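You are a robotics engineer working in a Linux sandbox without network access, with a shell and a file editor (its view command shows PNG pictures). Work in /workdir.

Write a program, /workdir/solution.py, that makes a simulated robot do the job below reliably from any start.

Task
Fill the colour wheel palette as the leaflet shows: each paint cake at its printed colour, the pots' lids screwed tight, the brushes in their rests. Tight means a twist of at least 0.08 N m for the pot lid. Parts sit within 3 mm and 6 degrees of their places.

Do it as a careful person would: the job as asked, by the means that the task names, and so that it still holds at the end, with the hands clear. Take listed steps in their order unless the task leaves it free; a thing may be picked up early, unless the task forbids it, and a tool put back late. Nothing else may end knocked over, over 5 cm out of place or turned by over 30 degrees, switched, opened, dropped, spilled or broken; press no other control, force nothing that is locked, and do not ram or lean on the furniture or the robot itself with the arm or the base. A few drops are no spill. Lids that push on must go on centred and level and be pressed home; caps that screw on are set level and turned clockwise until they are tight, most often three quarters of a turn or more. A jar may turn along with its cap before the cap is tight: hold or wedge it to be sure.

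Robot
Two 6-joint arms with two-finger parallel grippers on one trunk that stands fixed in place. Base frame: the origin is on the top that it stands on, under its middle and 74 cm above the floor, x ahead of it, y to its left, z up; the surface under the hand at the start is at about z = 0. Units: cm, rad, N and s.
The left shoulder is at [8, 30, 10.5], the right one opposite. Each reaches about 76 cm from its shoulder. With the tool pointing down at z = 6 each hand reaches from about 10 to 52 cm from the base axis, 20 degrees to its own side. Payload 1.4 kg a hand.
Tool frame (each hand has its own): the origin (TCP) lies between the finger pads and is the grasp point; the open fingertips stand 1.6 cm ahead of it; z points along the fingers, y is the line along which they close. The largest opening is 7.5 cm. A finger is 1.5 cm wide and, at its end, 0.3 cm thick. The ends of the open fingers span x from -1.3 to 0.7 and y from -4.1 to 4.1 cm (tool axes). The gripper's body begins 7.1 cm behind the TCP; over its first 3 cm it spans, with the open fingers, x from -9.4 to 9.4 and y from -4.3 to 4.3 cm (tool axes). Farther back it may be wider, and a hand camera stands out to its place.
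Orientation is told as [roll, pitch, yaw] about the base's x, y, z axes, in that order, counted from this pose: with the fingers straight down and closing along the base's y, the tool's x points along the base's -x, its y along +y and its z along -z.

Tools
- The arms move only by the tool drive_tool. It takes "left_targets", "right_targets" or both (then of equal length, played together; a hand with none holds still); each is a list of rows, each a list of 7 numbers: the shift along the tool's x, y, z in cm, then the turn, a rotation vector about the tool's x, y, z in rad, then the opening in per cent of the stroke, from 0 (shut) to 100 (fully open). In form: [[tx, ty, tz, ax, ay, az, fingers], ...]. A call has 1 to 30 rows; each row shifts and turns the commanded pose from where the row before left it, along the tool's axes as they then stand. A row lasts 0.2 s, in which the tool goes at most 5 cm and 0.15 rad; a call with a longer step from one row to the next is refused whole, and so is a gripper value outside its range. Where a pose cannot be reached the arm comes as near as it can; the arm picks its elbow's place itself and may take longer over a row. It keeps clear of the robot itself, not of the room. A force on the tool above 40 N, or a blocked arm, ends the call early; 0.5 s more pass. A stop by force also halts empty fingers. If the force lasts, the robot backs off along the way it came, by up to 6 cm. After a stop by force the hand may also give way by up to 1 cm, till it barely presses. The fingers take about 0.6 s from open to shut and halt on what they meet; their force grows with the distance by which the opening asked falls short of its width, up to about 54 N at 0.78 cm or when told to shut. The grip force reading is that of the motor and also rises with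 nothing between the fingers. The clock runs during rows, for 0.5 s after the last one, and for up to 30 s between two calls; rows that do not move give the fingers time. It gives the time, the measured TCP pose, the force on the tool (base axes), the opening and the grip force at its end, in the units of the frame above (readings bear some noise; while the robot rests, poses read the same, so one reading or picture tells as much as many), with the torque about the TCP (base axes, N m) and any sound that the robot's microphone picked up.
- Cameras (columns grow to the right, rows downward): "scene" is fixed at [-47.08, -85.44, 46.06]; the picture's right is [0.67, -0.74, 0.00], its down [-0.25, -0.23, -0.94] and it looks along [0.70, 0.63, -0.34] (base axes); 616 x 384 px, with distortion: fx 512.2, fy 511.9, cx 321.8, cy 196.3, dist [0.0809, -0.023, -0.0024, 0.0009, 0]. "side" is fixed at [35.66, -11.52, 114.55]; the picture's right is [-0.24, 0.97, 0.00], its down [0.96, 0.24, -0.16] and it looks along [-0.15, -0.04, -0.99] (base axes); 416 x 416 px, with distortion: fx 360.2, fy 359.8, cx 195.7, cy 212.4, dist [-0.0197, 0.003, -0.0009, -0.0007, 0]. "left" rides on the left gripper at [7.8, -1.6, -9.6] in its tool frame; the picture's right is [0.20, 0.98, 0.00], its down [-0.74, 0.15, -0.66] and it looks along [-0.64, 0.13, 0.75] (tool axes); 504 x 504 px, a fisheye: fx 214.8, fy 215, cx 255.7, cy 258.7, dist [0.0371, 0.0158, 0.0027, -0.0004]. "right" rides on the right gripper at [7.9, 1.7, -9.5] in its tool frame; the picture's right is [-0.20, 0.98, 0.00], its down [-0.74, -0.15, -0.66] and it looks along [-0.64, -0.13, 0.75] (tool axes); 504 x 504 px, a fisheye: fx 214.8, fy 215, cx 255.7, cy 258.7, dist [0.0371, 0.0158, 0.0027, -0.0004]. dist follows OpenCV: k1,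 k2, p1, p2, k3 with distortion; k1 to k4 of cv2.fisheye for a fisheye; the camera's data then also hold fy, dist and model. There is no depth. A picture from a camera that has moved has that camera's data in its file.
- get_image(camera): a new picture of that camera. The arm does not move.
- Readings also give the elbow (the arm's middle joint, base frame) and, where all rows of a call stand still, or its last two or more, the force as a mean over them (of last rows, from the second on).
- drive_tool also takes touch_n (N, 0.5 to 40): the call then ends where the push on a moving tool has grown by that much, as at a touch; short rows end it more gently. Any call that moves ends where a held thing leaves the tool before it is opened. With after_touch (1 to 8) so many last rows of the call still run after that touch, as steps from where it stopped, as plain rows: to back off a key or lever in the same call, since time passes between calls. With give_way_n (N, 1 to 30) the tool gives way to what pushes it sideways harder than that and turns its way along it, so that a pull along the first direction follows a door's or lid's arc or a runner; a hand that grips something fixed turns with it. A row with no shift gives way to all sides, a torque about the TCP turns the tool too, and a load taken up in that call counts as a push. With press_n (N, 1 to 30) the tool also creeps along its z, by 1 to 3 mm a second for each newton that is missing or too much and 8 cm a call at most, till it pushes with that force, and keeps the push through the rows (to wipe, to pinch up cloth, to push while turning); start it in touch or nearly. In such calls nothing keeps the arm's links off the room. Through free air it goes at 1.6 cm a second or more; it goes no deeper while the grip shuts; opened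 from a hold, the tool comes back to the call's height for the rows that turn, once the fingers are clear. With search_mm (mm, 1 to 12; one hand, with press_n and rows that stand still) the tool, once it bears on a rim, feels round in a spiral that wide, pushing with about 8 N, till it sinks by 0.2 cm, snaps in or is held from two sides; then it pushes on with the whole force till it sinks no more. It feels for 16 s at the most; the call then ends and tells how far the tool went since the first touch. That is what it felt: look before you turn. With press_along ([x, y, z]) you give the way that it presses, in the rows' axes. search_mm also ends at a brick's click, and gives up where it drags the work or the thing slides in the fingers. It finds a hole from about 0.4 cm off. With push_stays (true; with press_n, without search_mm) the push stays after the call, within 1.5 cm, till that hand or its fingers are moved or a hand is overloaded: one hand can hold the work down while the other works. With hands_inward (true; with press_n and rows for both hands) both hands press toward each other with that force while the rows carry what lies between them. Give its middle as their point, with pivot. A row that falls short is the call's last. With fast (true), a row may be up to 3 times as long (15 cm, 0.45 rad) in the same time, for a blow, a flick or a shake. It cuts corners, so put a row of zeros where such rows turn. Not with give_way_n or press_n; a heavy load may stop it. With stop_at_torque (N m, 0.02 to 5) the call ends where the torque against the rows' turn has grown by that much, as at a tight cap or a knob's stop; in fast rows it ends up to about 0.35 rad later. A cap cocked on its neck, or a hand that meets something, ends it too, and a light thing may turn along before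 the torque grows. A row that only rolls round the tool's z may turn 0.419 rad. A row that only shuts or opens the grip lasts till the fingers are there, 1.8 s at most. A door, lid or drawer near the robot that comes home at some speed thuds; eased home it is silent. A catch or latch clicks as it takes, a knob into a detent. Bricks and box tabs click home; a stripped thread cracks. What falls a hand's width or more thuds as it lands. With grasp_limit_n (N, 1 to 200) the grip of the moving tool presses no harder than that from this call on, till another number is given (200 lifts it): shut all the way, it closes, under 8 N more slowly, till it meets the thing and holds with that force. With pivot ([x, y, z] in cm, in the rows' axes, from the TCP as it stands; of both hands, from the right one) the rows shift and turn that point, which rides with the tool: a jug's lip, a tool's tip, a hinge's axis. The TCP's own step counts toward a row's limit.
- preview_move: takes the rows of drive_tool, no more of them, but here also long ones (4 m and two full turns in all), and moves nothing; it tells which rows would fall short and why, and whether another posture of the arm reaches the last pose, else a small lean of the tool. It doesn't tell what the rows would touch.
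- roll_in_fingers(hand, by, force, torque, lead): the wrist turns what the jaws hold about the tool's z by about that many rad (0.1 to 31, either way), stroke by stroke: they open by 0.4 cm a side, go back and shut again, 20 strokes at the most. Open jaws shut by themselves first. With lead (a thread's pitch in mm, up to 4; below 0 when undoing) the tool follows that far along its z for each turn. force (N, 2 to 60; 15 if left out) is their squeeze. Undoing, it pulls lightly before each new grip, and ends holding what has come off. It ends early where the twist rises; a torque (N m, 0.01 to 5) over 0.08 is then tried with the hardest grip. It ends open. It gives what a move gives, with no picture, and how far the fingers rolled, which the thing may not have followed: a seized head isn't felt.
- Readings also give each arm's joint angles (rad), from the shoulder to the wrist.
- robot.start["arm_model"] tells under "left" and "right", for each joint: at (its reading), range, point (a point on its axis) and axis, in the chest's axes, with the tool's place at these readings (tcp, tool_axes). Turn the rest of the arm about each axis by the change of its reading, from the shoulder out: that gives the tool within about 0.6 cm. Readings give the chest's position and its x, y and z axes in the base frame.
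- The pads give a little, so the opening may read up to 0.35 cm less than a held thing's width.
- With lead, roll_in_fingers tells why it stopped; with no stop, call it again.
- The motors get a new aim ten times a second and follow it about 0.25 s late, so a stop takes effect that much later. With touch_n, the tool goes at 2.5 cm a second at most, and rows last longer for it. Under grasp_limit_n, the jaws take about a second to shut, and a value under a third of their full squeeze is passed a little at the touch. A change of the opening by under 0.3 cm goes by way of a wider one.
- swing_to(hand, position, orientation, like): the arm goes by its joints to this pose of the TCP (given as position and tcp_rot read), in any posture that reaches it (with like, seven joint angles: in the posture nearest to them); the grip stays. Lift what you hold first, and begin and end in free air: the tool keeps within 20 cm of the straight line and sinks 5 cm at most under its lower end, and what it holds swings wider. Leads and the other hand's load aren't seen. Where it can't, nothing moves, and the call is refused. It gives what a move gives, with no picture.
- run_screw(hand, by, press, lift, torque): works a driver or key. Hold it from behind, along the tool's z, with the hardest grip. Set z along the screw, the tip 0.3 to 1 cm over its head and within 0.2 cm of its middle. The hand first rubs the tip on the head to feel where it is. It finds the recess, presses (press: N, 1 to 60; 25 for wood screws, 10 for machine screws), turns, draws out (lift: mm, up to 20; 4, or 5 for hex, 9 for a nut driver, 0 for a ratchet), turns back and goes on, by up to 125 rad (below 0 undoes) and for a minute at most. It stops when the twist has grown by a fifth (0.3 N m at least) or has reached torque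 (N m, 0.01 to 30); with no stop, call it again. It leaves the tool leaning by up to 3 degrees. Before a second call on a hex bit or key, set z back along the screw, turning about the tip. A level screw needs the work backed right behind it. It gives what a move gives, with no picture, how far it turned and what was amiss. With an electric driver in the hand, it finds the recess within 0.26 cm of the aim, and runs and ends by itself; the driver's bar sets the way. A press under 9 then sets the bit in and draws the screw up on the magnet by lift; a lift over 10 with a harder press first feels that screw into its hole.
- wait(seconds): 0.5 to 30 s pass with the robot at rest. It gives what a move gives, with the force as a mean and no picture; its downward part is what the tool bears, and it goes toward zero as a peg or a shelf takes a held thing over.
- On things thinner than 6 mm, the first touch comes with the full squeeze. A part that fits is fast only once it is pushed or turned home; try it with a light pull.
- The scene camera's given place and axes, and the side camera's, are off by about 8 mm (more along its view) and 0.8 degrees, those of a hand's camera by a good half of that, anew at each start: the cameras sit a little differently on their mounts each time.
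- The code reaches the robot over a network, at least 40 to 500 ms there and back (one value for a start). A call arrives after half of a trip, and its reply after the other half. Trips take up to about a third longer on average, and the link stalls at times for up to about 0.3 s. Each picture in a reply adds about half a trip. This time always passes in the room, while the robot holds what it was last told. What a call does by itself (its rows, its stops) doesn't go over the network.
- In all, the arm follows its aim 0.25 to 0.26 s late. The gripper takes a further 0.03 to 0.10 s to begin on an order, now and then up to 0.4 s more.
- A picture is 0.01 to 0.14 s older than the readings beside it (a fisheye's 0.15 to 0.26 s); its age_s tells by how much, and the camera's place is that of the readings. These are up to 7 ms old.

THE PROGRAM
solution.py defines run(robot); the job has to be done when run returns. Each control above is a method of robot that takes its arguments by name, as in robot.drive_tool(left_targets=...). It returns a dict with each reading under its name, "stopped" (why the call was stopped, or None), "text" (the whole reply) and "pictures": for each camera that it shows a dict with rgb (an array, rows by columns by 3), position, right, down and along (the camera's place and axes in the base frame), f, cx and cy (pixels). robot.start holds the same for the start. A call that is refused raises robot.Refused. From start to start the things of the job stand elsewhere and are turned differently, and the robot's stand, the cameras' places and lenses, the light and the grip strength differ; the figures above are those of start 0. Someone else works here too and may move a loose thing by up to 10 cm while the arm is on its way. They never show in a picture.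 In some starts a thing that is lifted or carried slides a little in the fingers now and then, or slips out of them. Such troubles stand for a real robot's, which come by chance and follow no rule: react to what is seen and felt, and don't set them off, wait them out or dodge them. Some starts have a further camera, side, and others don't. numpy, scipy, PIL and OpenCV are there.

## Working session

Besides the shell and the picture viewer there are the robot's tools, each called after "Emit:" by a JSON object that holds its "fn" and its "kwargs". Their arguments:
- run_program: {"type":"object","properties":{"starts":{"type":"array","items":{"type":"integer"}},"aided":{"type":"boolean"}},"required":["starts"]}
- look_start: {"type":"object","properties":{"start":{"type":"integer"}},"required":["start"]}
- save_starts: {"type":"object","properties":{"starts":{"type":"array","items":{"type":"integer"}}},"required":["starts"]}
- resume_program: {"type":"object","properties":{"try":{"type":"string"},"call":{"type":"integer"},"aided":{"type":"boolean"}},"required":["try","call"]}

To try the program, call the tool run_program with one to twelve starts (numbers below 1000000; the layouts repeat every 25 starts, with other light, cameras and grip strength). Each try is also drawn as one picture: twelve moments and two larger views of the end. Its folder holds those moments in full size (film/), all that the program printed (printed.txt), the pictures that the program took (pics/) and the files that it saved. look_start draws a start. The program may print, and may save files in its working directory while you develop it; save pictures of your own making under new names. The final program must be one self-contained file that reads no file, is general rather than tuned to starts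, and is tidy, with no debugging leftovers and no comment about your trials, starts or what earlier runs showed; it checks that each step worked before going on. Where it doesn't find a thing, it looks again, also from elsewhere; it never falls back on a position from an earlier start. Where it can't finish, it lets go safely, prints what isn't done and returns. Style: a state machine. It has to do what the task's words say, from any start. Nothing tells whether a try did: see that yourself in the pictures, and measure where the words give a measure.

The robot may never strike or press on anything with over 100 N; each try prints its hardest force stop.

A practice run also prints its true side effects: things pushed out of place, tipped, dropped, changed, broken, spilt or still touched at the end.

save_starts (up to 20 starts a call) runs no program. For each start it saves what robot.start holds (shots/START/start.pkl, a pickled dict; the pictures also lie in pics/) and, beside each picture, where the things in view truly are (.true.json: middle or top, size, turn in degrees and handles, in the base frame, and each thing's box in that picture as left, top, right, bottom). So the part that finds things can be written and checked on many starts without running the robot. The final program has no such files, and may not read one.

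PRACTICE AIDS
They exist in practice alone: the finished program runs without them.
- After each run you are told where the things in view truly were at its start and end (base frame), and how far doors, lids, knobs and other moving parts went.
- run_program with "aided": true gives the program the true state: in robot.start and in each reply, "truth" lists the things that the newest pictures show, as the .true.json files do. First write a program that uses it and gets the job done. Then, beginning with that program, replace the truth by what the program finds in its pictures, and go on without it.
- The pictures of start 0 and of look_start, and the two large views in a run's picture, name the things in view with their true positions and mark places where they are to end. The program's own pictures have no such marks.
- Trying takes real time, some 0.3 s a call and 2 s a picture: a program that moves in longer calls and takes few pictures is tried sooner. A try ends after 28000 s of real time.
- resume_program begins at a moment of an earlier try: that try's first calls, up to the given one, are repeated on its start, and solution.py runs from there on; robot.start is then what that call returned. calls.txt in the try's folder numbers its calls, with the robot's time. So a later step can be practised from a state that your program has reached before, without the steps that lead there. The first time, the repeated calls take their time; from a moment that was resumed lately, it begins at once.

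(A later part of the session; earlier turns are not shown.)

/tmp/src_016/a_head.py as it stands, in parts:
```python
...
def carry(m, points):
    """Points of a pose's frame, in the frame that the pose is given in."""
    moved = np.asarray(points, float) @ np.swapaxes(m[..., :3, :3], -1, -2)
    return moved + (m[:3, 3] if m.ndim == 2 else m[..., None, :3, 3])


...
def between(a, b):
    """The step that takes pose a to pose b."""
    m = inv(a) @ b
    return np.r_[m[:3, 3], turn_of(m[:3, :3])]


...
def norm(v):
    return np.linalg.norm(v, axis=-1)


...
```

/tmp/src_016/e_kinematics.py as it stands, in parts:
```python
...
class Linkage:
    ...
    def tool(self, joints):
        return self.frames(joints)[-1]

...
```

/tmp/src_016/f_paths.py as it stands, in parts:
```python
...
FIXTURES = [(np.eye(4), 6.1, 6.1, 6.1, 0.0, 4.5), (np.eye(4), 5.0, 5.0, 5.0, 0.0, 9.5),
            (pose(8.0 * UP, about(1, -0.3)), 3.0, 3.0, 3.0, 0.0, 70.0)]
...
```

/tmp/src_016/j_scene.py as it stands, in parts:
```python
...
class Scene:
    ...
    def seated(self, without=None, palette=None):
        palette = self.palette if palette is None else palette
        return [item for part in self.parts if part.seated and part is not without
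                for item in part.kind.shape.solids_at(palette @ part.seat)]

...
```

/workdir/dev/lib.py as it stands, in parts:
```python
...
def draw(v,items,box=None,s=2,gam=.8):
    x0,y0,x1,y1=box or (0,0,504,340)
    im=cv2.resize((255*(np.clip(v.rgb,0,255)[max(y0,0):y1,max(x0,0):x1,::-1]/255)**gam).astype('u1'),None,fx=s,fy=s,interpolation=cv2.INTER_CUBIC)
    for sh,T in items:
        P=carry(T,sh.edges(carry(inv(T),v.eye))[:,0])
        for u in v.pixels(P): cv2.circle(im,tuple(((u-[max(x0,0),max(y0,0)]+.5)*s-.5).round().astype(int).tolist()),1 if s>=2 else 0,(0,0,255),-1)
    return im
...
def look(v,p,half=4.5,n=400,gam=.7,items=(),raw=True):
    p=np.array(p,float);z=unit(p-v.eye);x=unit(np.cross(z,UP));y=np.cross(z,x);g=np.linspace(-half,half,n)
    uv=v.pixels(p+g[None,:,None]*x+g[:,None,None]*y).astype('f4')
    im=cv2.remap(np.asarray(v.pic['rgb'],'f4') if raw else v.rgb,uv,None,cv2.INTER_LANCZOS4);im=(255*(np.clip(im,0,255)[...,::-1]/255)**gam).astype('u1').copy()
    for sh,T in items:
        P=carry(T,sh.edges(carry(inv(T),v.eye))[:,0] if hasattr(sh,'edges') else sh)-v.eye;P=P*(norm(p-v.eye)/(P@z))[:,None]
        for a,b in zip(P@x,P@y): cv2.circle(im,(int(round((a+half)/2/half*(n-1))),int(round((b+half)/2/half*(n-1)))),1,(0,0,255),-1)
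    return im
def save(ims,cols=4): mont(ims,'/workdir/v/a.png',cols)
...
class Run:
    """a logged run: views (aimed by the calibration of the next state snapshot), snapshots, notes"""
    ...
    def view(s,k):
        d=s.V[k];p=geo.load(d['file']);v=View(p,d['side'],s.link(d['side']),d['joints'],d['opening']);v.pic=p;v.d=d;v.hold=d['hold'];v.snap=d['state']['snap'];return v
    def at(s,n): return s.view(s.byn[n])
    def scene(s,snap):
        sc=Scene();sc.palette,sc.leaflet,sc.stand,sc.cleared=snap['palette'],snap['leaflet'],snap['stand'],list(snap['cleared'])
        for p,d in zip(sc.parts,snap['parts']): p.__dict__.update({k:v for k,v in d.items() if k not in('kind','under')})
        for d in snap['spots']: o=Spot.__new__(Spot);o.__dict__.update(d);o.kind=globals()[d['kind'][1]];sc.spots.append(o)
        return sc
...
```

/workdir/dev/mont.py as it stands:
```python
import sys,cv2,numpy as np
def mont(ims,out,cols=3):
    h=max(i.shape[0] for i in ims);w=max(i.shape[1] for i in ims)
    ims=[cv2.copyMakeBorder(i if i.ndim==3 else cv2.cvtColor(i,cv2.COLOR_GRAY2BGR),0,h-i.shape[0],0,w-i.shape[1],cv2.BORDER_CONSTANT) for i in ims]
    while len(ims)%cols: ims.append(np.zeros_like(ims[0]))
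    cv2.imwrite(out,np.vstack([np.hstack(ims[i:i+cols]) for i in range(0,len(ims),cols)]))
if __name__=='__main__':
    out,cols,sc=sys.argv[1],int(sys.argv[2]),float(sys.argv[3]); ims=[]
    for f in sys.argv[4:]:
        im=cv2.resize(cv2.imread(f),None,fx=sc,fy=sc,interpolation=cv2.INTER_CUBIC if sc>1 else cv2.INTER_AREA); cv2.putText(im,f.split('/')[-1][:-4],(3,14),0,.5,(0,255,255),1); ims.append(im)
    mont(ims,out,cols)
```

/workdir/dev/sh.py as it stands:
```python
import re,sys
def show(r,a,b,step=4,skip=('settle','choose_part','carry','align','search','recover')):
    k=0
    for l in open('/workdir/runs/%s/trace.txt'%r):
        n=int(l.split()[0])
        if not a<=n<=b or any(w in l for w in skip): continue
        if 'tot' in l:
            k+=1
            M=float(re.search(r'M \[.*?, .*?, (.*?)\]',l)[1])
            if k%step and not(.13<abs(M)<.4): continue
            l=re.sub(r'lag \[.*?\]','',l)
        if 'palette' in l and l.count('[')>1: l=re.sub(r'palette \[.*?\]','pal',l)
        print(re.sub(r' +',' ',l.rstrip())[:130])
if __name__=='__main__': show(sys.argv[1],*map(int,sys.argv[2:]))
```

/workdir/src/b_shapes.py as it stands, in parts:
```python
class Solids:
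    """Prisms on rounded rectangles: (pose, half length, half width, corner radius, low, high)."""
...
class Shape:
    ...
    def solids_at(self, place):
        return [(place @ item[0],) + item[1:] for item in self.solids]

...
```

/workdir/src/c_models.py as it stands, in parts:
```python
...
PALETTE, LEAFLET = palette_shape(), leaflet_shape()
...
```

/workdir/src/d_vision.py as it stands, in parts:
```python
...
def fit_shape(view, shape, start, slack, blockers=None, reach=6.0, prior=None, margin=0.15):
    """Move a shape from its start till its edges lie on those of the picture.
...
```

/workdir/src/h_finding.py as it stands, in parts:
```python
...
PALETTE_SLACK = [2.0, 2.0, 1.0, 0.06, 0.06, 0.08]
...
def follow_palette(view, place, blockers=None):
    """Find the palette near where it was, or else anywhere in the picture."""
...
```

```bash
cd /workdir/dev && cat > t14.py <<'E'
from lib import *
import sys
from multiprocessing import Pool
def one(name):
    R=Run(name);out=[]
    for k,d in enumerate(R.V):
        st=d['state']['name']
        if st not in('align','check','inspect'): continue
        v=R.view(k);sn=v.snap;sc=R.scene(sn);load=[]
        if sn['part'] is not None:
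            p=sc.parts[sn['part']]
            load=p.kind.shape.solids_at(v.tool@v.hold) if v.hold is not None else p.kind.shape.solids_at(sn['local']@p.seat)
        B=Solids(sc.seated()+FIXTURES+load);t=time.time()
        f0=fit_shape(v,PALETTE,sc.palette,PALETTE_SLACK,B,6.0)
        f=follow_palette(v,sc.palette,B)
        out.append((name,d['n'],st,d['side'],f0.share,f0.count,f.share if f else 0,f.count if f else 0,time.time()-t,norm(between(sc.palette,f.place)[:3]) if f else 0))
    return out
if __name__=='__main__':
    names=[x.split('/')[-1] for x in sorted(glob.glob('/workdir/runs/016*'))]
    with Pool(2) as P: res=P.map(one,names)
    pickle.dump(res,open('/tmp/t14.pkl','wb'))
    for o in res:
        a=np.array([x[4:] for x in o]) if o else np.zeros((1,6))
        print(o[0][0] if o else '',len(o),'share pct',np.percentile(a[:,2],[2,10,50]),'fail',[(x[1],round(x[4],2),round(x[5])) for x in o if x[6]==0][:12],'t',a[:,4].mean().round(2))
E
time python t14.py
```

```text
016_start100 139 share pct [0.684 0.722 0.783] fail [] t 0.09
016_start101 132 share pct [0.658 0.685 0.746] fail [] t 0.17
016_start102 115 share pct [0.653 0.676 0.779] fail [] t 0.13
016_start103 128 share pct [0.702 0.742 0.839] fail [] t 0.08
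016_start104 147 share pct [0.    0.631 0.751] fail [(440, np.float64(0.55), 149), (444, np.float64(0.55), 154), (566, np.float64(0.42), 116), (570, np.float64(0.46), 118), (707, np.float64(0.51), 103), (722, np.float64(0.47), 92)] t 0.18
016_start105 183 share pct [0.56  0.613 0.732] fail [(876, np.float64(0.55), 232), (922, np.float64(0.54), 187)] t 0.17
 0 share pct [0. 0. 0.] fail [] t 0.0
016_start107 132 share pct [0.638 0.68  0.77 ] fail [] t 0.13
016_start108 158 share pct [0.592 0.666 0.78 ] fail [] t 0.12
016_start111 162 share pct [0.626 0.668 0.779] fail [(835, np.float64(0.58), 54)] t 0.11
016_start119 131 share pct [0.573 0.676 0.78 ] fail [(536, np.float64(0.53), 180)] t 0.13
016_start120 250 share pct [0.69  0.735 0.858] fail [] t 0.08
real	2m12.478s
user	3m40.319s
sys	0m7.892s
```

```bash
cd /workdir/dev && cat > t15.py <<'E'
from lib import *
ims=[]
for a in sys.argv[1:]:
    r,n=a.split(':');R=Run('016_start'+r);v=R.at(int(n));sn=v.snap;sc=R.scene(sn);p=sc.parts[sn['part']]
    load=p.kind.shape.solids_at(v.tool@v.hold) if v.hold is not None else p.kind.shape.solids_at(sn['local']@p.seat)
    B=Solids(sc.seated()+FIXTURES+load)
    f=fit_shape(v,PALETTE,sc.palette,PALETTE_SLACK,B,6.0)
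    print(a,f.share,f.count,between(sc.palette,f.place))
    ims.append(draw(v,[(PALETTE,f.place)],(0,0,504,400),1.3))
save(ims,3)
E
python t15.py 104:440 104:566 104:707 105:876 111:835 119:536
```

```text
104:440 0.5464741016794075 148.9722761744361 [ 0.248  0.013  0.021 -0.007  0.     0.001]
104:566 0.4249336610569987 115.7967930040166 [-0.091 -0.071  0.191  0.011 -0.013  0.008]
104:707 0.5097808281438285 103.35507658672805 [-0.051 -0.046  0.07  -0.002 -0.001  0.001]
105:876 0.5467517908691721 231.6658293033221 [-0.064  0.06   0.067  0.003 -0.    -0.   ]
111:835 0.5828906380536386 54.34502702364906 [ 0.215  0.045  0.059  0.002 -0.005 -0.003]
119:536 0.5296426334061697 180.48628198966415 [ 0.071  0.095  0.181  0.008 -0.009 -0.002]
```

View /workdir/v/a.png

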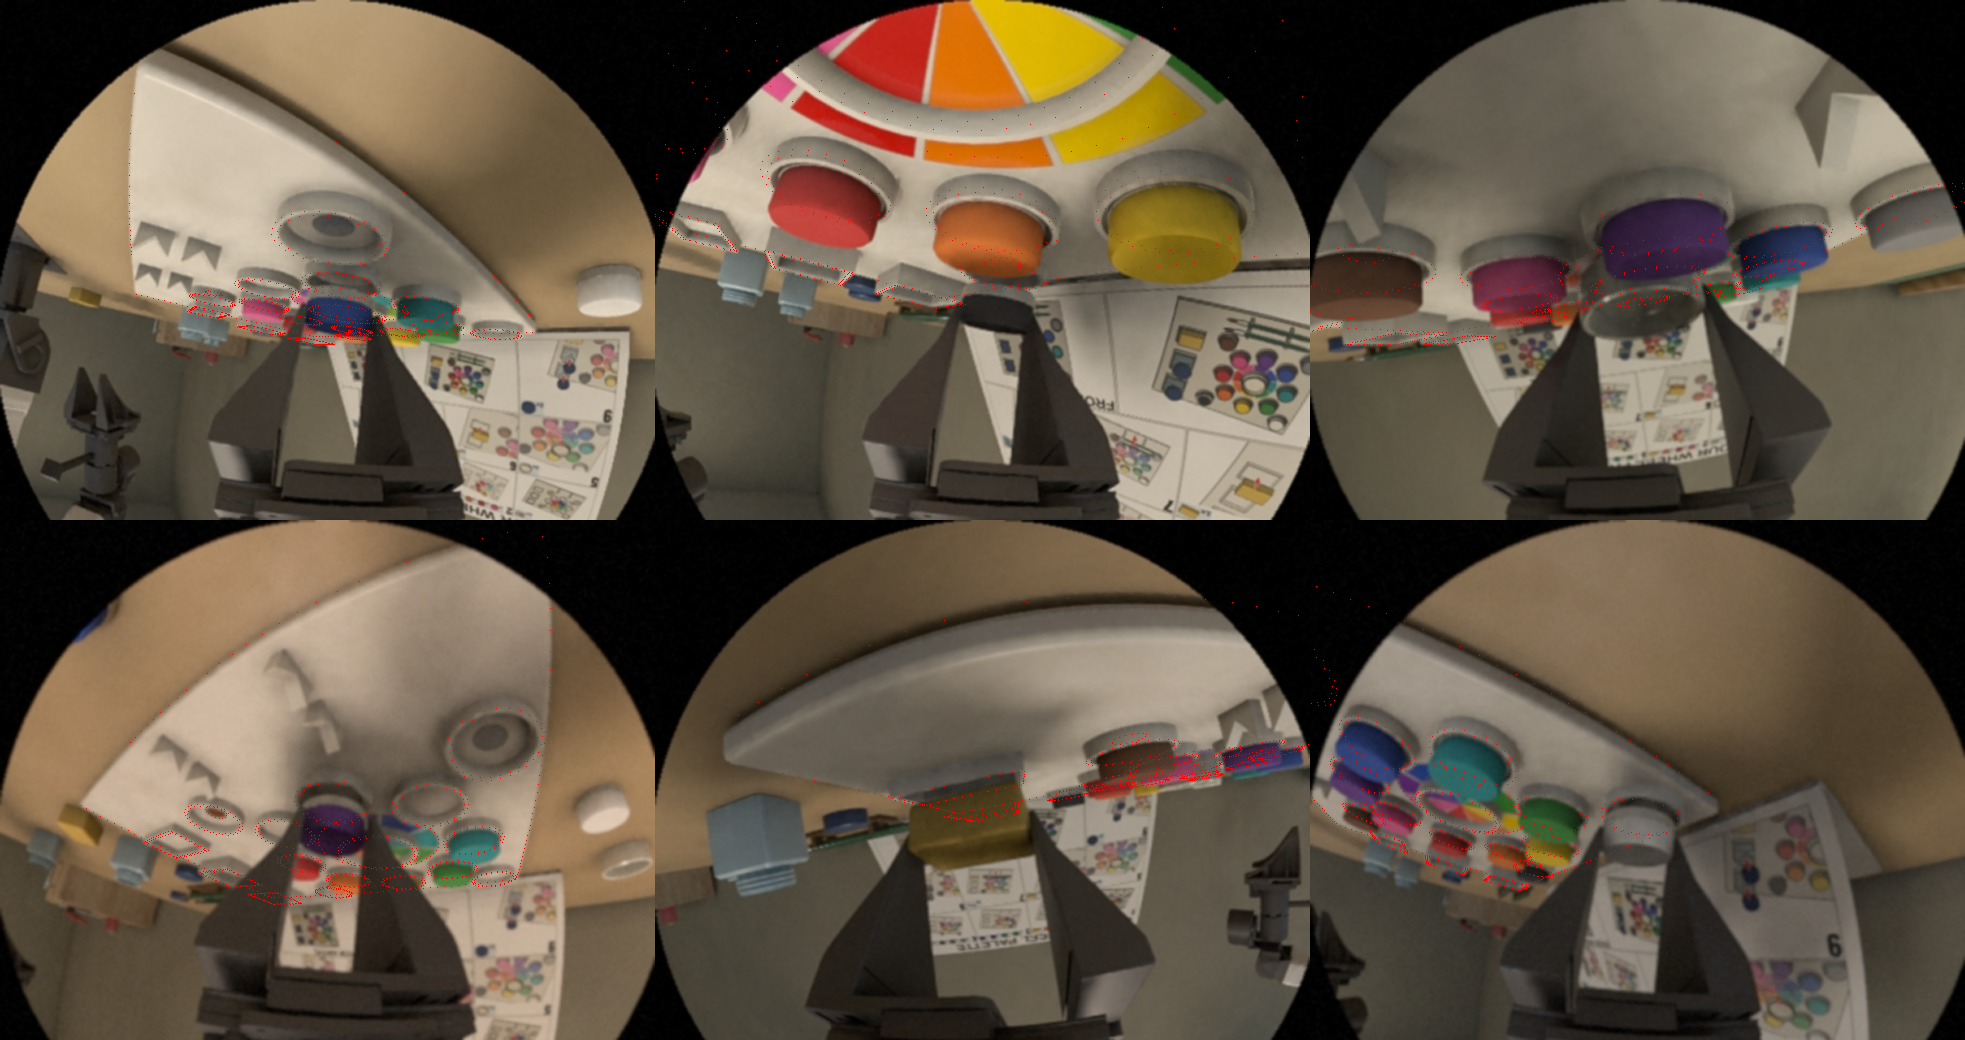

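```bash
cd /workdir/dev && grep -n "brush" ../runs/016_start102/trace.txt | grep -v "choose_part\|search" | cut -c1-170 | head -60
```

```text
559:590 1090    plan brush right final True cost 4.4 pitch 30 [ 66.264 -30.741   1.5  ]
560:590 1090 reach brush right
561:593 1095 grasp brush right
564:599 1106 carry brush right
565:601 1111 align brush right
574:610 1120 insert brush right
575:611 1123 release brush right
576:613 1125 check brush right
578:614 1125    verdict brush 0.87 86 [-0.26 -0.02  0.01  0.   -0.    0.01] 0.87 [-0.26 -0.02  0.01  0.   -0.    0.01]
580:614 1125    plan brush right final True cost 5.4 pitch 30 [ 69.999 -29.786   1.5  ]
581:614 1125 reach brush right
582:617 1131 grasp brush right
585:623 1142 carry brush right
586:625 1147 align brush right
589:626 1147 recover brush right
590:627 1150 rethink brush right
591:627 1150 carry brush right
592:629 1153 align brush right
595:630 1153 recover brush right
596:631 1156 rethink brush right
597:631 1156 carry brush right
598:633 1158 align brush right
604:638 1162 recover brush right
605:639 1166 rethink brush right
606:639 1166 carry brush right
607:641 1168 align brush right
610:642 1168 recover brush right
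611:643 1171 rethink brush right
612:643 1171 carry brush right
613:645 1174 set_down brush right
616:649 1181    plan brush right final True cost 5.5 pitch -20 [ 20.944 -33.833   0.5  ]
617:649 1181 reach brush right
619:652 1184 recover brush right
637:677 1235    plan brush right final True cost 2.6 pitch -10 [ 20.585 -34.491   1.5  ]
638:677 1235 reach brush right
639:680 1242 grasp brush right
642:684 1250 carry brush right
644:686 1252 recover brush right
```

```bash
cd /workdir/dev && for r in 104 111; do grep -n -A1 "brush" ../runs/016_start$r/trace.txt | grep  "plan\|verdict\|!!" | cut -c1-190 | head -20; done; for r in 100 101 103 107 108 119 120 105; do grep "brush" ../runs/016_start$r/trace.txt | grep  "plan\|verdict" | cut -c1-190 | head -8;echo; done
```

```text
740:797 1179    plan brush right final True cost 3.3 pitch 10 [ 52.104 -46.804   1.5  ]
760:821 1211    verdict brush 0.69 63 [ 0.03 -0.07  0.    0.   -0.    0.  ] 0.87 [-0.54  0.02 -0.77  0.    0.14  0.02]
763-822 1212    !! Setback('no hand can take it to its place')
766-823 1214    !! Setback('no hand can take it to its place')
769-824 1215    !! Setback('no hand can take it to its place')
772-825 1217    !! Setback('no hand can take it to its place')
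775-826 1218    !! Setback('no hand can take it to its place')
778-827 1220    !! Setback('no hand can take it to its place')
781-828 1221    plan pot right final True cost 1.6 pitch 10 [ 29.512 -42.631   1.8  ]
803:878 1614    plan brush right final True cost 5.7 pitch 20 [ 68.543 -21.433   1.5  ]
830:908 1662    verdict brush 0.72 86 [-0.01 -0.07 -0.09 -0.    0.   -0.  ] 0.65 [-0.23  0.39  0.5   0.    0.09  0.  ]
832-908 1662    !! Setback('no hand can take it to its place')
835-909 1664    !! Setback('no hand can take it to its place')
838-910 1666    !! Setback('no hand can take it to its place')
841-911 1668    plan pot right final True cost 2.6 pitch 20 [ 49.971 -31.952   1.8  ]
797 1162    plan brush right final True cost 3.2 pitch 10 [ 44.184 -48.228   1.5  ]
818 1189    verdict brush 0.77 70 [ 0.04 -0.   -0.03 -0.    0.    0.01] 0.86 [-0.14  0.07 -0.69  0.    0.13  0.03]
818 1189    plan brush right final True cost 3.4 pitch 10 [ 47.213 -48.251   1.5  ]
821 1194    plan brush right final True cost 3.3 pitch 10 [ 47.963 -46.448   1.5  ]
843 1226    verdict brush 0.84 66 [-0.1  -0.07 -0.03 -0.    0.    0.01] 0.84 [-0.1  -0.07 -0.03 -0.    0.    0.01]

798 1194    plan brush right final True cost 3.4 pitch -10 [ 48.596 -52.298   1.5  ]
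816 1219    verdict brush 0.87 73 [ 0.15 -0.07 -0.01  0.   -0.    0.01] 0.87 [ 0.15 -0.07 -0.01  0.   -0.    0.01]
816 1219    plan brush right final True cost 3.8 pitch -10 [ 51.832 -52.234   1.5  ]
835 1247    verdict brush 0.9 75 [-0.06 -0.08 -0.02  0.    0.    0.  ] 0.9 [-0.06 -0.08 -0.02  0.    0.    0.  ]

695 1120    plan brush right final True cost 4.5 pitch 10 [ 52.687 -53.701   1.5  ]
719 1153    verdict brush 0.87 68 [ 0.13 -0.07 -0.02 -0.   -0.    0.01] 0.87 [ 0.13 -0.07 -0.02 -0.   -0.    0.01]
719 1153    plan brush right final True cost 3.9 pitch 20 [ 55.96  -52.421   1.5  ]
740 1187    verdict brush 0.74 73 [-0.14 -0.03 -0.03 -0.   -0.    0.  ] 0.79 [-0.49  0.03 -0.5   0.    0.07  0.02]

784 1188    plan brush right final True cost 3.5 pitch -10 [ 46.306 -52.192   1.5  ]
802 1213    verdict brush 0.91 72 [ 0.17 -0.07 -0.02 -0.   -0.    0.01] 0.91 [ 0.17 -0.07 -0.02 -0.   -0.    0.01]
802 1213    plan brush right final True cost 3.7 pitch -10 [ 49.179 -52.604   1.5  ]
823 1243    verdict brush 0.9 76 [-0.29 -0.09 -0.02 -0.   -0.    0.01] 0.9 [-0.29 -0.09 -0.02 -0.   -0.    0.01]

880 1254    plan brush right final True cost 3.8 pitch -10 [ 47.49  -57.108   1.5  ]
900 1279    verdict brush 0.93 67 [ 0.1  -0.06 -0.02 -0.   -0.    0.01] 0.93 [ 0.1  -0.06 -0.02 -0.   -0.    0.01]
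900 1279    plan brush right final True cost 4.3 pitch -10 [ 44.196 -57.04    1.5  ]
903 1284    plan brush right final True cost 4.2 pitch -10 [ 44.479 -54.834   1.5  ]
930 1322    verdict brush 0.8 68 [ 0.36 -0.06 -0.03 -0.   -0.   -0.  ] 0.8 [ 0.36 -0.06 -0.03 -0.   -0.   -0.  ]

721 1187    plan brush right final True cost 3.7 pitch -10 [ 46.217 -47.651   1.5  ]
744 1219    verdict brush 0.84 76 [ 0.19 -0.04 -0.01  0.    0.    0.  ] 0.84 [ 0.19 -0.04 -0.01  0.    0.    0.  ]
744 1219    plan brush right final True cost 3.8 pitch -10 [ 49.408 -47.525   1.5  ]
769 1253    verdict brush 0.9 78 [-0.19 -0.07 -0.03  0.    0.    0.01] 0.9 [-0.19 -0.07 -0.03  0.    0.    0.01]

1701 2262    plan brush right final True cost 3.0 pitch 10 [ 50.173 -41.198   1.5  ]
1720 2291    verdict brush 0.8 97 [-0.02 -0.08 -0.1   0.    0.   -0.  ] 0.8 [-0.02 -0.08 -0.1   0.    0.   -0.  ]
1720 2291    plan brush right final True cost 3.8 pitch 10 [ 53.245 -39.118   1.5  ]
1723 2295    plan brush right final True cost 3.5 pitch 10 [ 53.299 -40.051   1.5  ]
1751 2334    verdict brush 0.77 93 [-0.26 -0.04 -0.04 -0.   -0.    0.  ] 0.79 [ 0.01 -0.08 -0.37  0.   -0.02  0.01]
```

```bash
cd /workdir/dev && wc -l mock.py && cat mock.py && ls ../shots | head -40 | tr '\n' ' '
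```

```text
41 mock.py
import lib
from lib import *
import p1,copy,io,contextlib
from multiprocessing import Pool
class Mock:
    class Refused(Exception): pass
    def __init__(s):
        s.start=p1.R.start;s.K={k:Linkage(k) for k in SIDES};s.cmd={k:reading_pose(s.start,k) for k in SIDES};s.q={k:s.K[k].joints(s.cmd[k]) for k in SIDES};s.op={k:7.5 for k in SIDES};s.t=0;s.n=0;s.pics=0;s.rng=np.random.default_rng(0)
    def drive_tool(s,**kw):
        side='left' if 'left_targets' in kw else 'right';rows=kw[side+'_targets'];assert 1<=len(rows)<=30
        for r in rows:
            assert norm(np.array(r[:3]))<=5 and norm(np.array(r[3:6]))<=.15 and np.isfinite(r).all(),r
            s.cmd[side]=nudged(s.cmd[side],np.array(r[:6]));a=s.K[side].joints(s.cmd[side]);assert s.K[side].room(a)>-.01,a
            d=Arm.FRICTION*.9+Arm.SCATTER*s.rng.normal(size=6)*.8+.002;s.q[side]=np.clip(s.q[side],a-d,a+d)
            s.op[side]=r[6]*.075 if r[6]>0 else s.job.move.width-.1
        s.t+=.2*len(rows)+.75;s.n+=1
        T=s.K[side].tool(s.q[side]);e=Rotation.from_matrix(T[:3,:3]@TOOL_DOWN).as_euler('xyz')
        return {'stopped':None,'text':'',side+'_ft_torque':[0,0,s.tw(rows)],side+'_joint angles':np.insert(s.q[side]*np.where([1,0,0,0,1,1],SIDES[side],1)+(0,0,0,0,math.pi/2,0),2,0).tolist(),side+'_opening':s.op[side],side+'_position':T[:3,3],side+'_tcp_rot':e}
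    def swing_to(s,hand,position,orientation,like):
        s.cmd[hand]=pose(position,Rotation.from_euler('xyz',orientation).as_matrix()@TOOL_DOWN);return s.drive_tool(**{hand+'_targets':s.job.arms[hand].still()})
    def preview_move(s,**kw): assert 1<=len(list(kw.values())[0])<=30;return {'text':'ok'}
    def tw(s,rows):
        a=s.job.arm
        if a.kind is LID and a.fingers==0 and norm((a.tool@a.hold-s.job.scene.palette@s.job.part.seat)[:3,3])<.6: s.tot=getattr(s,'tot',0)+sum(r[5] for r in rows)
        elif a.kind is None: s.tot=0
        return .4 if getattr(s,'tot',0)>9.4 else 0
    def get_image(s,camera): s.pics+=1;return s.start
lib.refit=lambda v,k,p,*a,**kw:Fit(p,1,100)
lib.fit_shape=lambda v,s,p,*a,**kw:Fit(p,1,200)
lib.follow_palette=lambda v,p,*a,**kw:Fit(p,1,200)
lib.fit_seated=lambda v,k,p,*a:Fit(p,1,100)
Scene.observe=lambda *a:None
def one(i):
    j0=p1.mk(i);R=Mock();job=Job(R);R.job=job;job.scene=j0.scene;t=time.time();job.looks=99
    job.find_palette=job.take_stock;o=io.StringIO()
    with contextlib.redirect_stdout(o if __name__=="__main__" else sys.stdout):
        try: job.run()
        except Exception: import traceback;print(traceback.format_exc()[-900:])
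    print(i,'cpu',round(time.time()-t),'sim',round(R.t),'calls',R.n,'pics',R.pics,o.getvalue().replace('\n',' | '),flush=True)
if __name__=='__main__':
    Pool(2).map(one,[int(a) for a in sys.argv[1:]],1)
0 1 10 11 12 13 14 15 16 17 18 19 2 20 21 22 23 24 25 26 27 28 29 3 30 31 32 4 5 6 7 8 9 
```

```bash
cd /workdir/dev && cat p1.py; time python mock.py 2 11 0 20
```

```text
from lib import *
from multiprocessing import Pool
import sys
class R:
    start=pickle.load(open('/workdir/shots/0/start.pkl','rb'))
DET={r[0].split('start')[1]:r for r in pickle.load(open('det.pkl','rb'))[::-1]}
def mk(i):
    job=Job(R);sc=job.scene;tr=geo.truth(i)
    for t in tr:
        n=t['name'].split()[0];P=flat(*t['centre'][:2],0,math.radians(t['yaw']))
        if n=='colour': sc.palette=P;sc.leaflet=behind_palette(P)@flat(0,3.5)
        else:
            k,n={'mixing':(DISH,'dish'),'water':(POT,'pot')}.get(n,(CAKE,n));sc.spots.append(Spot(k,P,np.array(k.colours[n]),.1))
    if str(i) in DET:
        _,parts,pal,leaf,stand=DET[str(i)];T=sc.palette@inv(pal);sc.leaflet=sc.leaflet if leaf is None else T@leaf;sc.stand=None if stand is None else T@stand
        for n,P in parts:
            k=dict(brush=BRUSH,sponge=SPONGE,lid=LID).get(n)
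            if k: sc.spots.append(Spot(k,T@P,np.array(k.colours[n]),.1))
    return job
def one(i):
    job=mk(i);sc=job.scene;out=[];t=time.time()
    for a in job.arms.values(): a.joints=job.parking(a)
    for part in sc.parts:
        spot=sc.whereabouts().get(part)
        if spot is None: part.seated=True;continue
        txt=part.name[:3]+':'
        for k in range(3):
            hands=[Hand(a,part.kind,job.obstacles(a,spot)) for a in job.arms.values()]
            m=plan_move(sc,hands,part,spot,job.arm);job.arm=m.arm
            txt+='%s%d(%.1f)'%(m.arm.side[0].upper(),round(math.degrees(math.asin((flat(0,0,0,-m.way)@m.grip)[0,2]))),m.cost)
            if m.final or m.cost==np.inf: break
            spot.place=m.goal
        out.append(txt);sc.cleared.append(spot.middle);sc.spots.remove(spot);part.seated=True
    print(i,round(time.time()-t),' '.join(out),flush=True)
if __name__=='__main__':
    Pool(2).map(one,[int(a) for a in sys.argv[1:]],1)
11 cpu 7 sim 533 calls 260 pics 81 not done: lid | 
0 cpu 6 sim 632 calls 300 pics 85 the palette is filled | 
20 cpu 7 sim 667 calls 304 pics 85 the palette is filled | 
2 cpu 41 sim 601 calls 279 pics 75 purple: no clear way for the arm | purple: no clear way for the arm | purple: no clear way for the arm | sponge: no hand can take it to its place | sponge: no hand can take it to its place | sponge: no hand can take it to its place | not done: sponge, brush | 
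real	0m41.916s
user	1m1.004s
sys	0m0.608s
```

```bash
cd /workdir/dev && grep -h "left the tool\|slipped" ../runs/016_*/trace.txt /dev/null -H | cut -c13-150; grep -c . ../runs/016_start105/trace.txt; grep "!!\|plan \|opening" ../runs/016_start105/trace.txt | cut -c1-140 | head -90
```

```text
start101/trace.txt:257 464    !! Setback('the left arm fell short: stopped in row 5 (left hand): the held thing left the tool; the command
start102/trace.txt:686 1252    !! Setback('the right arm fell short: stopped in row 7 (right hand): the held thing left the tool; the comm
start103/trace.txt:794 1278    !! Setback('the right arm fell short: stopped in row 1 (right hand): the held thing left the tool; the comm
start105/trace.txt:933 1478    !! Setback('the left arm fell short: stopped in row 11 (left hand): the held thing left the tool; the comma
start105/trace.txt:1055 1651    !! Setback('the left arm fell short: stopped in row 10 (left hand): the held thing left the tool; the comm
start107/trace.txt:600 938    !! Setback('the right arm fell short: stopped in row 1 (right hand): the held thing left the tool; the comma
start111/trace.txt:751 1352    !! Setback('it slipped out of the fingers')
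start120/trace.txt:1122 1542    !! Setback('the left arm fell short: stopped in row 2 (left hand): the held thing left the tool; the comma
start120/trace.txt:1131 1554    !! Setback('the left arm fell short: stopped in row 2 (left hand): the held thing left the tool; the comma
start120/trace.txt:1228 1694    !! Setback('the left arm fell short: stopped in row 1 (left hand): the held thing left the tool; the comma
1375
116 286    plan pink left final True cost 2.8 pitch 20 [41.714 40.253  0.9  ]
125 306    opening 3.39 [-0.131  0.     0.103  0.    -0.     0.   ]
136 323    !! Setback('it does not sit in its place')
137 326    plan pink left final True cost 3.4 pitch 20 [ 32.035 -11.087   2.301]
144 336    opening 3.41 [-0.205  0.    -0.278  0.    -0.     0.   ]
150 344    !! Setback('the palette is not to be made out')
154 349    !! Setback('the palette is not to be made out')
158 355    !! Setback('the palette is not to be made out')
165 367    plan pink left final True cost 2.7 pitch 20 [22.447 11.946  0.9  ]
171 379    opening 3.41 [-0.06   0.     0.009  0.    -0.     0.   ]
183 393    !! Setback('it does not sit in its place')
184 396    plan pink left final True cost 3.3 pitch 20 [ 32.089 -10.971   2.31 ]
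191 407    !! Setback('the fingers did not get hold of it')
192 408    plan pink left final True cost 3.6 pitch 20 [ 31.929 -11.227   2.096]
199 419    opening 3.39 [-0.075  0.    -0.32   0.    -0.     0.   ]
205 427    !! Setback('the palette is not to be made out')
209 432    !! Setback('the palette is not to be made out')
213 437    !! Setback('the palette is not to be made out')
220 450    plan pink left final True cost 2.7 pitch 20 [22.173 11.919  0.9  ]
226 461    opening 3.42 [-0.135  0.    -0.146  0.    -0.     0.   ]
240 479    !! Setback('it does not sit in its place')
241 482    plan pink left final True cost 3.3 pitch 20 [ 32.081 -11.017   2.323]
248 493    opening 3.39 [-0.075  0.     0.029  0.    -0.     0.   ]
256 502    !! Setback('the palette is not to be made out')
260 507    !! Setback('the palette is not to be made out')
264 513    !! Setback('the palette is not to be made out')
268 519    !! Setback('the palette is not to be made out')
275 531    plan red right final True cost 3.4 pitch -20 [ 13.826 -22.774   0.9  ]
285 551    opening 3.42 [0.087 0.    0.084 0.    0.    0.   ]
308 579    !! Setback('it did not go into its place')
319 590    !! Setback('it did not go into its place')
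328 600    !! Setback('it did not go into its place')
336 609    !! Setback('it did not go into its place')
343 621    plan red right final True cost 2.6 pitch 10 [ 14.059 -16.181   0.9  ]
350 635    opening 3.39 [-0.     0.    -0.066  0.    -0.     0.   ]
365 655    plan red right final True cost 2.6 pitch 10 [ 14.138 -16.511   0.9  ]
372 665    opening 3.44 [-0.109  0.    -0.096  0.    -0.     0.   ]
397 695    plan orange right final True cost 2.9 pitch 20 [27.949 15.847  0.9  ]
406 710    opening 3.44 [ 0.045  0.     0.039  0.    -0.     0.   ]
419 726    !! Setback('it does not sit in its place')
420 728    plan orange right final True cost 3.4 pitch 10 [ 42.177 -11.534   2.256]
427 739    opening 3.42 [-0.18   0.    -0.109  0.    -0.     0.   ]
442 756    !! Setback('it does not sit in its place')
443 759    plan orange right final True cost 3.6 pitch 10 [ 42.066 -11.51    2.177]
451 771    opening 3.42 [-0.391  0.    -0.459  0.    -0.     0.   ]
467 789    plan yellow left final True cost 3.4 pitch 30 [37.756 22.488  0.9  ]
475 806    opening 3.44 [-0.03   0.    -0.141  0.     0.     0.   ]
492 827    !! Setback('it does not sit in its place')
493 830    plan yellow right final True cost 4.2 pitch 20 [44.255 -6.322  2.126]
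502 855    !! Setback('the fingers did not get hold of it')
503 857    plan yellow right final True cost 3.9 pitch 20 [44.432 -6.554  2.142]
510 868    opening 3.39 [-0.267  0.    -0.294  0.    -0.     0.   ]
522 883    !! Setback('it did not go into its place')
541 904    plan green right final True cost 2.9 pitch 20 [ 11.623 -49.112   0.9  ]
550 922    opening 3.44 [ 0.057  0.     0.003  0.    -0.     0.   ]
566 946    plan teal right final True cost 2.8 pitch 10 [ 21.677 -44.275   0.9  ]
573 960    opening 3.42 [-0.046  0.     0.165  0.    -0.     0.   ]
588 980    plan blue right final True cost 2.7 pitch 10 [13.771 12.168  0.9  ]
595 993    opening 3.42 [-0.126  0.     0.162  0.    -0.     0.   ]
611 1013    !! Setback('it does not sit in its place')
612 1015    plan blue right final True cost 3.1 pitch 10 [32.117 -1.15   2.475]
620 1028    opening 3.39 [ 0.066  0.    -0.175  0.    -0.     0.   ]
626 1035    !! Setback('the palette is not to be made out')
630 1039    !! Setback('the palette is not to be made out')
634 1045    !! Setback('the palette is not to be made out')
641 1058    plan blue right final True cost 2.6 pitch 10 [14.206 -8.07   0.9  ]
648 1070    opening 3.42 [ 0.018  0.    -0.062  0.    -0.     0.   ]
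666 1092    !! Setback('it does not sit in its place')
667 1095    plan blue right final True cost 3.3 pitch 10 [32.244 -1.1    2.355]
673 1105    opening 3.39 [-0.184  0.    -0.06   0.    -0.     0.   ]
679 1112    !! Setback('the palette is not to be made out')
683 1117    !! Setback('the palette is not to be made out')
687 1122    !! Setback('the palette is not to be made out')
691 1128    !! Setback('the palette is not to be made out')
698 1142    plan blue right final True cost 2.6 pitch 10 [14.368 -8.023  0.9  ]
704 1152    opening 3.42 [-0.068  0.    -0.067  0.    -0.     0.   ]
720 1172    !! Setback('it does not sit in its place')
721 1174    plan blue right final True cost 3.4 pitch 10 [32.355 -1.016  2.316]
727 1184    opening 3.39 [ 0.037  0.    -0.107  0.    -0.     0.   ]
733 1191    !! Setback('the palette is not to be made out')
737 1196    !! Setback('the palette is not to be made out')
741 1201    !! Setback('the palette is not to be made out')
745 1206    !! Setback('the palette is not to be made out')
752 1220    plan purple left final True cost 3.6 pitch -20 [12.673 21.886  0.9  ]
760 1237    opening 3.41 [0.017 0.    0.161 0.    0.    0.   ]
775 1258    !! Setback('it did not go into its place')
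790 1274    !! Setback('it did not go into its place')
809 1296    !! Setback('it did not go into its place')
823 1312    !! Setback('it did not go into its place')
831 1327    plan purple left final True cost 2.7 pitch 10 [13.977 15.687  0.9  ]
```

```bash
cd /workdir/dev && python sh.py 016_start105 915 945; echo; python sh.py 016_start105 1045 1062; echo;  python sh.py 016_start101 245 262; echo; python sh.py 016_start120 1115 1135
```

```text
915 1452 load [ 0.905 0.049 -0.585 -0.006 0.329 0.001]
915 1452 pal [ 1.087 -0.143 0.927 -0.003 0.325 -0.007]
915 1452 rethink purple left
918 1456 load [ 0.002 0.007 -0.018 -0.001 0.012 -0. ]
918 1456 !! Setback('the palette is not to be made out')
919 1459 rethink purple left
922 1461 load [-0.009 0.001 0.008 -0.001 -0.003 -0. ]
922 1461 !! Setback('the palette is not to be made out')
923 1464 rethink purple left
926 1466 load [-0.007 -0.001 -0.003 -0.001 0.001 -0. ]
926 1466 !! Setback('the palette is not to be made out')
927 1469 rethink purple left
930 1472 load [ 0.026 -0.006 -0.006 -0.001 0.004 -0. ]
930 1472 !! Setback('the palette is not to be made out')
931 1475 rethink purple left
933 1478 !! Setback('the left arm fell short: stopped in row 11 (left hand): the held thing left the tool; the commanded pose is n
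934 1480 plan grey left final True cost 2.6 pitch 10 [15.026 2.874 0.9 ]
934 1480 reach grey left
938 1484 grasp grey left
942 1492 opening 3.41 [ 0.112 0. 0.086 0. -0. 0. ]
945 1496 load [ 0.632 -0.001 -0.464 0.001 0.043 -0. ]
945 1496 pal [ 0.748 -0.223 1.316 -0.007 0.047 0.011]
945 1496 rethink grey left

1046 1634 plan grey left final True cost 2.6 pitch 20 [37.199 10.681 0.9 ]
1046 1634 reach grey left
1049 1640 grasp grey left
1053 1648 opening 3.39 [-0.075 0. -0.026 0. -0. 0. ]
1055 1651 !! Setback('the left arm fell short: stopped in row 10 (left hand): the held thing left the tool; the commanded pose is 

248 451 grasp teal left
252 459 opening 3.31 [ 0.336 0. -0.273 0. -0. 0. ]
255 462 load [ 0.472 0.057 -0.189 0.001 0.383 -0. ]
255 462 pal [ 0.378 -0.157 1.281 -0.003 0.39 -0.003]
255 462 rethink teal left
257 464 !! Setback('the left arm fell short: stopped in row 5 (left hand): the held thing left the tool; the commanded pose is now

1115 1530 palette [ 0.161 0.057 0.131 0.002 -0. 0.003]
1115 1530 !! Setback('it does not sit in its place')
1115 1530 verdict black 0.68 41 [-0.07 -0.03 -0.01 -0. 0. -0. ] 0.94 [-0.14 0.06 0.29 0.12 -0.29 -0.01]
1116 1533 plan black left final True cost 3.0 pitch 20 [ 19.203 -10.053 2.501]
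1116 1533 reach black left
1119 1536 grasp black left
1122 1542 !! Setback('the left arm fell short: stopped in row 2 (left hand): the held thing left the tool; the commanded pose is n
1123 1543 plan black left final True cost 2.8 pitch 20 [18.574 -9.961 2.363]
1123 1543 reach black left
1127 1547 grasp black left
1131 1554 !! Setback('the left arm fell short: stopped in row 2 (left hand): the held thing left the tool; the commanded pose is n
1132 1556 plan black left final True cost 2.8 pitch 10 [18.853 -9.71 2.401]
1132 1556 reach black left
```

```bash
cd /workdir/dev && cat > t16.py <<'E'
from lib import *
ims=[]
for a in sys.argv[1:]:
    r,n=a.split(':');R=Run('016_start'+r);n=int(n)
    n=min(R.byn,key=lambda m:abs(m-n));v=R.at(n);sn=v.snap;sc=R.scene(sn);p=sc.parts[sn['part']]
    T=v.tool@v.hold if v.hold is not None else sn['spot']['place']
    im=look(v,carry(T,p.kind.middle),4,400,items=[(p.kind.shape,T)]);cv2.putText(im,'%s %d %s'%(r,n,v.d['state']['name']),(5,18),0,.6,(0,255,255),2);ims.append(im)
    print(r,n,[(t['name'],t['centre'],t.get('tilt')) for t in v.d['truth'] if p.name in t['name']],T[:3,3])
save(ims,4)
E
python t16.py 105:938 105:945 105:1049 105:1058 101:248 101:255 105:915 105:908; python sh.py 016_start105 1055 1075;  python sh.py 016_start105 896 915; grep -A4 "^2[45][0-9] " ../runs/016_start101/trace.txt | grep settle
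```

```text
105 938 [('grey paint cake', [15.4, 3.1, 0.9], 0)] [15.026  2.874  0.   ]
105 945 [('grey paint cake', [29.7, 2.3, 3.4], 1)] [28.907  2.53   2.83 ]
105 1049 [('grey paint cake', [29.0, 2.8, 2.1], 0)] [37.199 10.681  0.   ]
1055 1651 !! Setback('the left arm fell short: stopped in row 10 (left hand): the held thing left the tool; the commanded pose is 
896 1425 load [ 0.296 0.008 -0.324 0. 0.075 -0. ]
896 1425 pal [ 0.25 -0.046 1.073 0.001 0.076 0. ]
901 1431 load [ 0.05 0.002 -0.055 0. 0.001 -0. ]
901 1431 pal [ 0.022 -0.032 0.806 0.016 -0.01 0.064]
901 1431 insert purple left
902 1433 release purple left
904 1436 check purple left
905 1436 palette [-0.049 0.12 0.158 0.003 -0.002 -0. ]
905 1436 !! Setback('it does not sit in its place')
905 1436 verdict purple 0.6 36 [-0.07 -0.05 0.02 0. -0. -0. ] 0.8 [ 0.2 0.06 0.07 0.11 -0.35 -0.03]
906 1439 plan purple left final True cost 3.6 pitch 20 [30.216 -6.131 2.241]
906 1439 reach purple left
909 1442 grasp purple left
912 1449 opening 3.3 [ 0.057 0. 0.069 0. -0. 0. ]
915 1452 load [ 0.905 0.049 -0.585 -0.006 0.329 0.001]
915 1452 pal [ 1.087 -0.143 0.927 -0.003 0.325 -0.007]
915 1452 rethink purple left
250 455    settle [0.259 0.172 0.02 ] -> [ 0.089  0.07   0.017 -0.002  0.006 -0.003] 1Traceback (most recent call last):
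  File "/workdir/dev/t16.py", line 5, in <module>
    n=min(R.byn,key=lambda m:abs(m-n));v=R.at(n);sn=v.snap;sc=R.scene(sn);p=sc.parts[sn['part']]
                                                                            ~~~~~~~~^^^^^^^^^^^^
TypeError: list indices must be integers or slices, not NoneType
```

View /workdir/v/a.png

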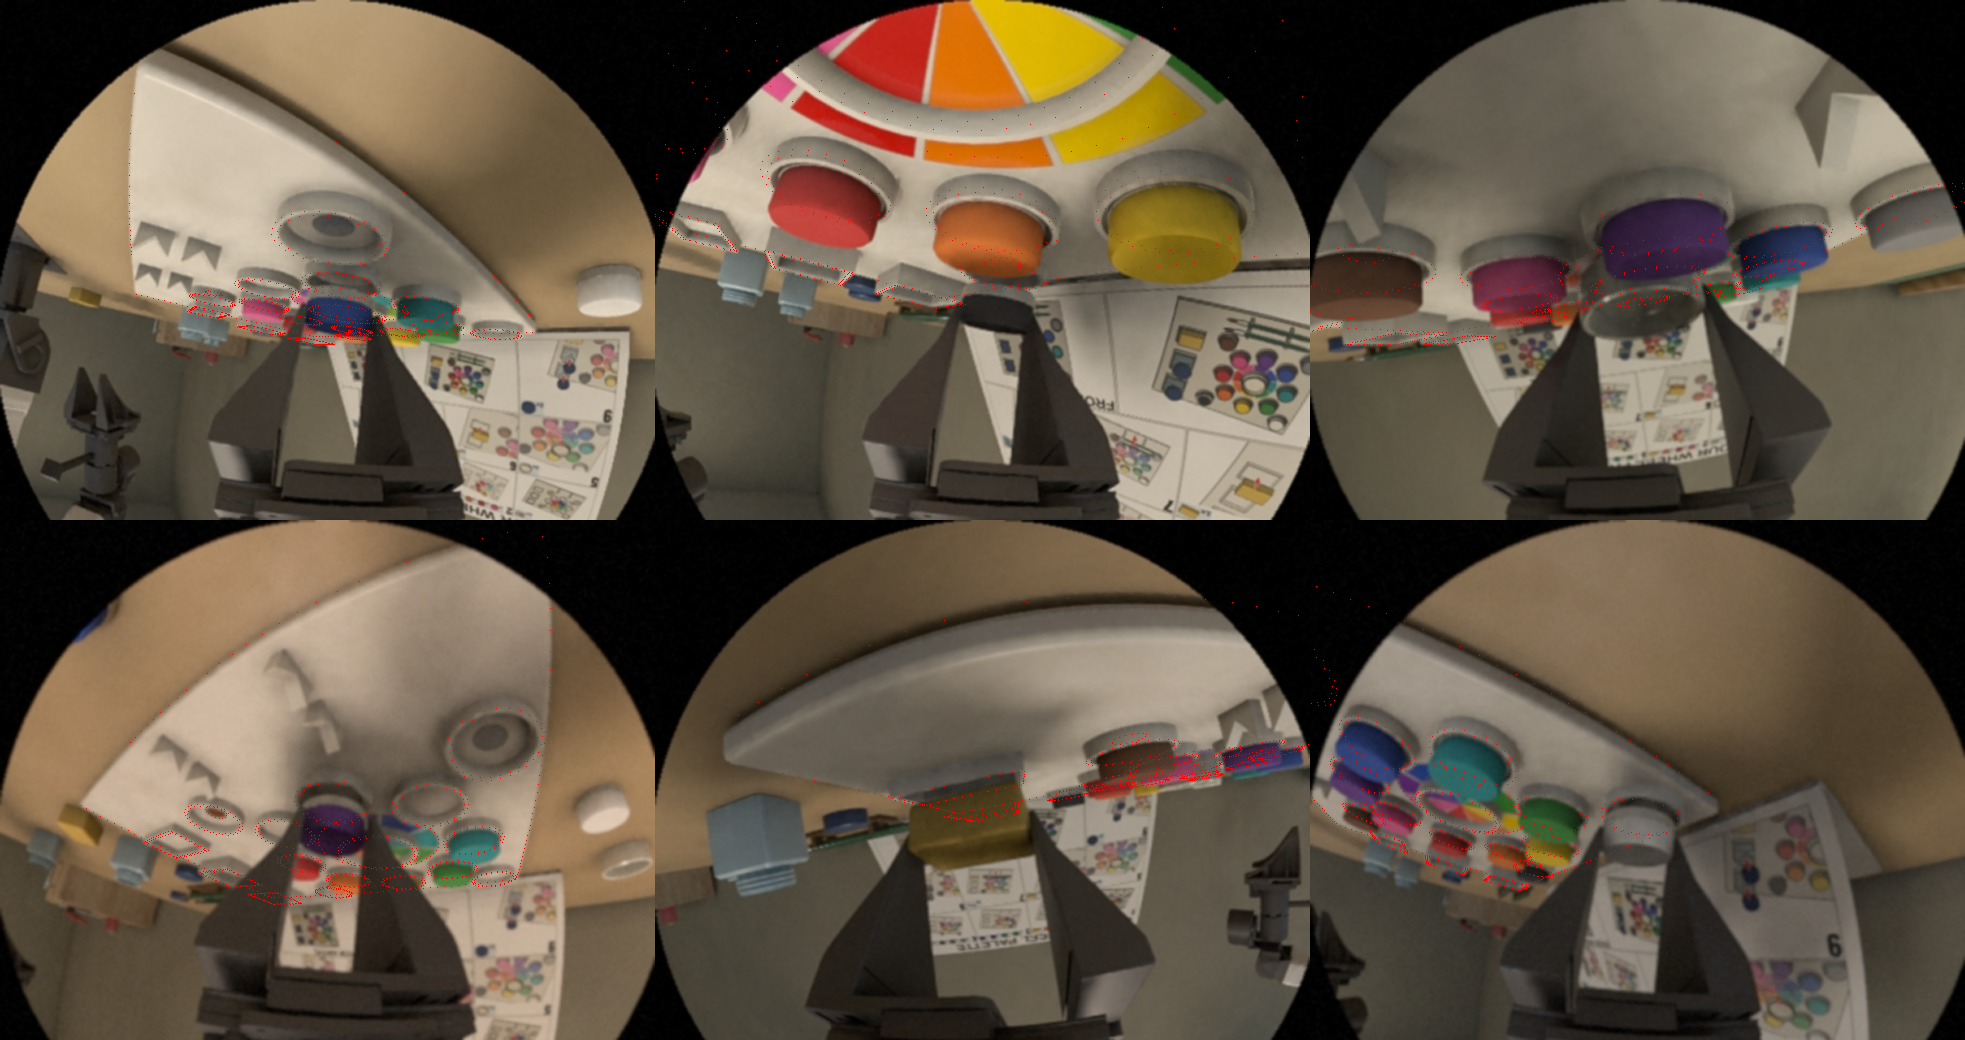

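```bash
cd /workdir/dev && python t16.py 105:938 105:945 105:1049 101:248 101:255 105:909 105:915 105:905
```

```text
105 938 [('grey paint cake', [15.4, 3.1, 0.9], 0)] [15.026  2.874  0.   ]
105 945 [('grey paint cake', [29.7, 2.3, 3.4], 1)] [28.907  2.53   2.83 ]
105 1049 [('grey paint cake', [29.0, 2.8, 2.1], 0)] [37.199 10.681  0.   ]
101 248 [('teal paint cake', [38.4, -6.6, 2.1], 0)] [39.293 -6.446  1.375]
101 255 [('teal paint cake', [38.5, -7.1, 3.5], 22)] [38.946 -6.393  2.632]
105 909 [('purple paint cake', [30.5, -6.1, 2.1], 0)] [30.513 -6.265  1.402]
105 915 [('purple paint cake', [30.8, -7.1, 3.2], 18)] [30.12  -6.408  2.69 ]
105 905 [('purple paint cake', [30.5, -6.1, 2.1], 0)] [13.503 10.327  0.   ]
```

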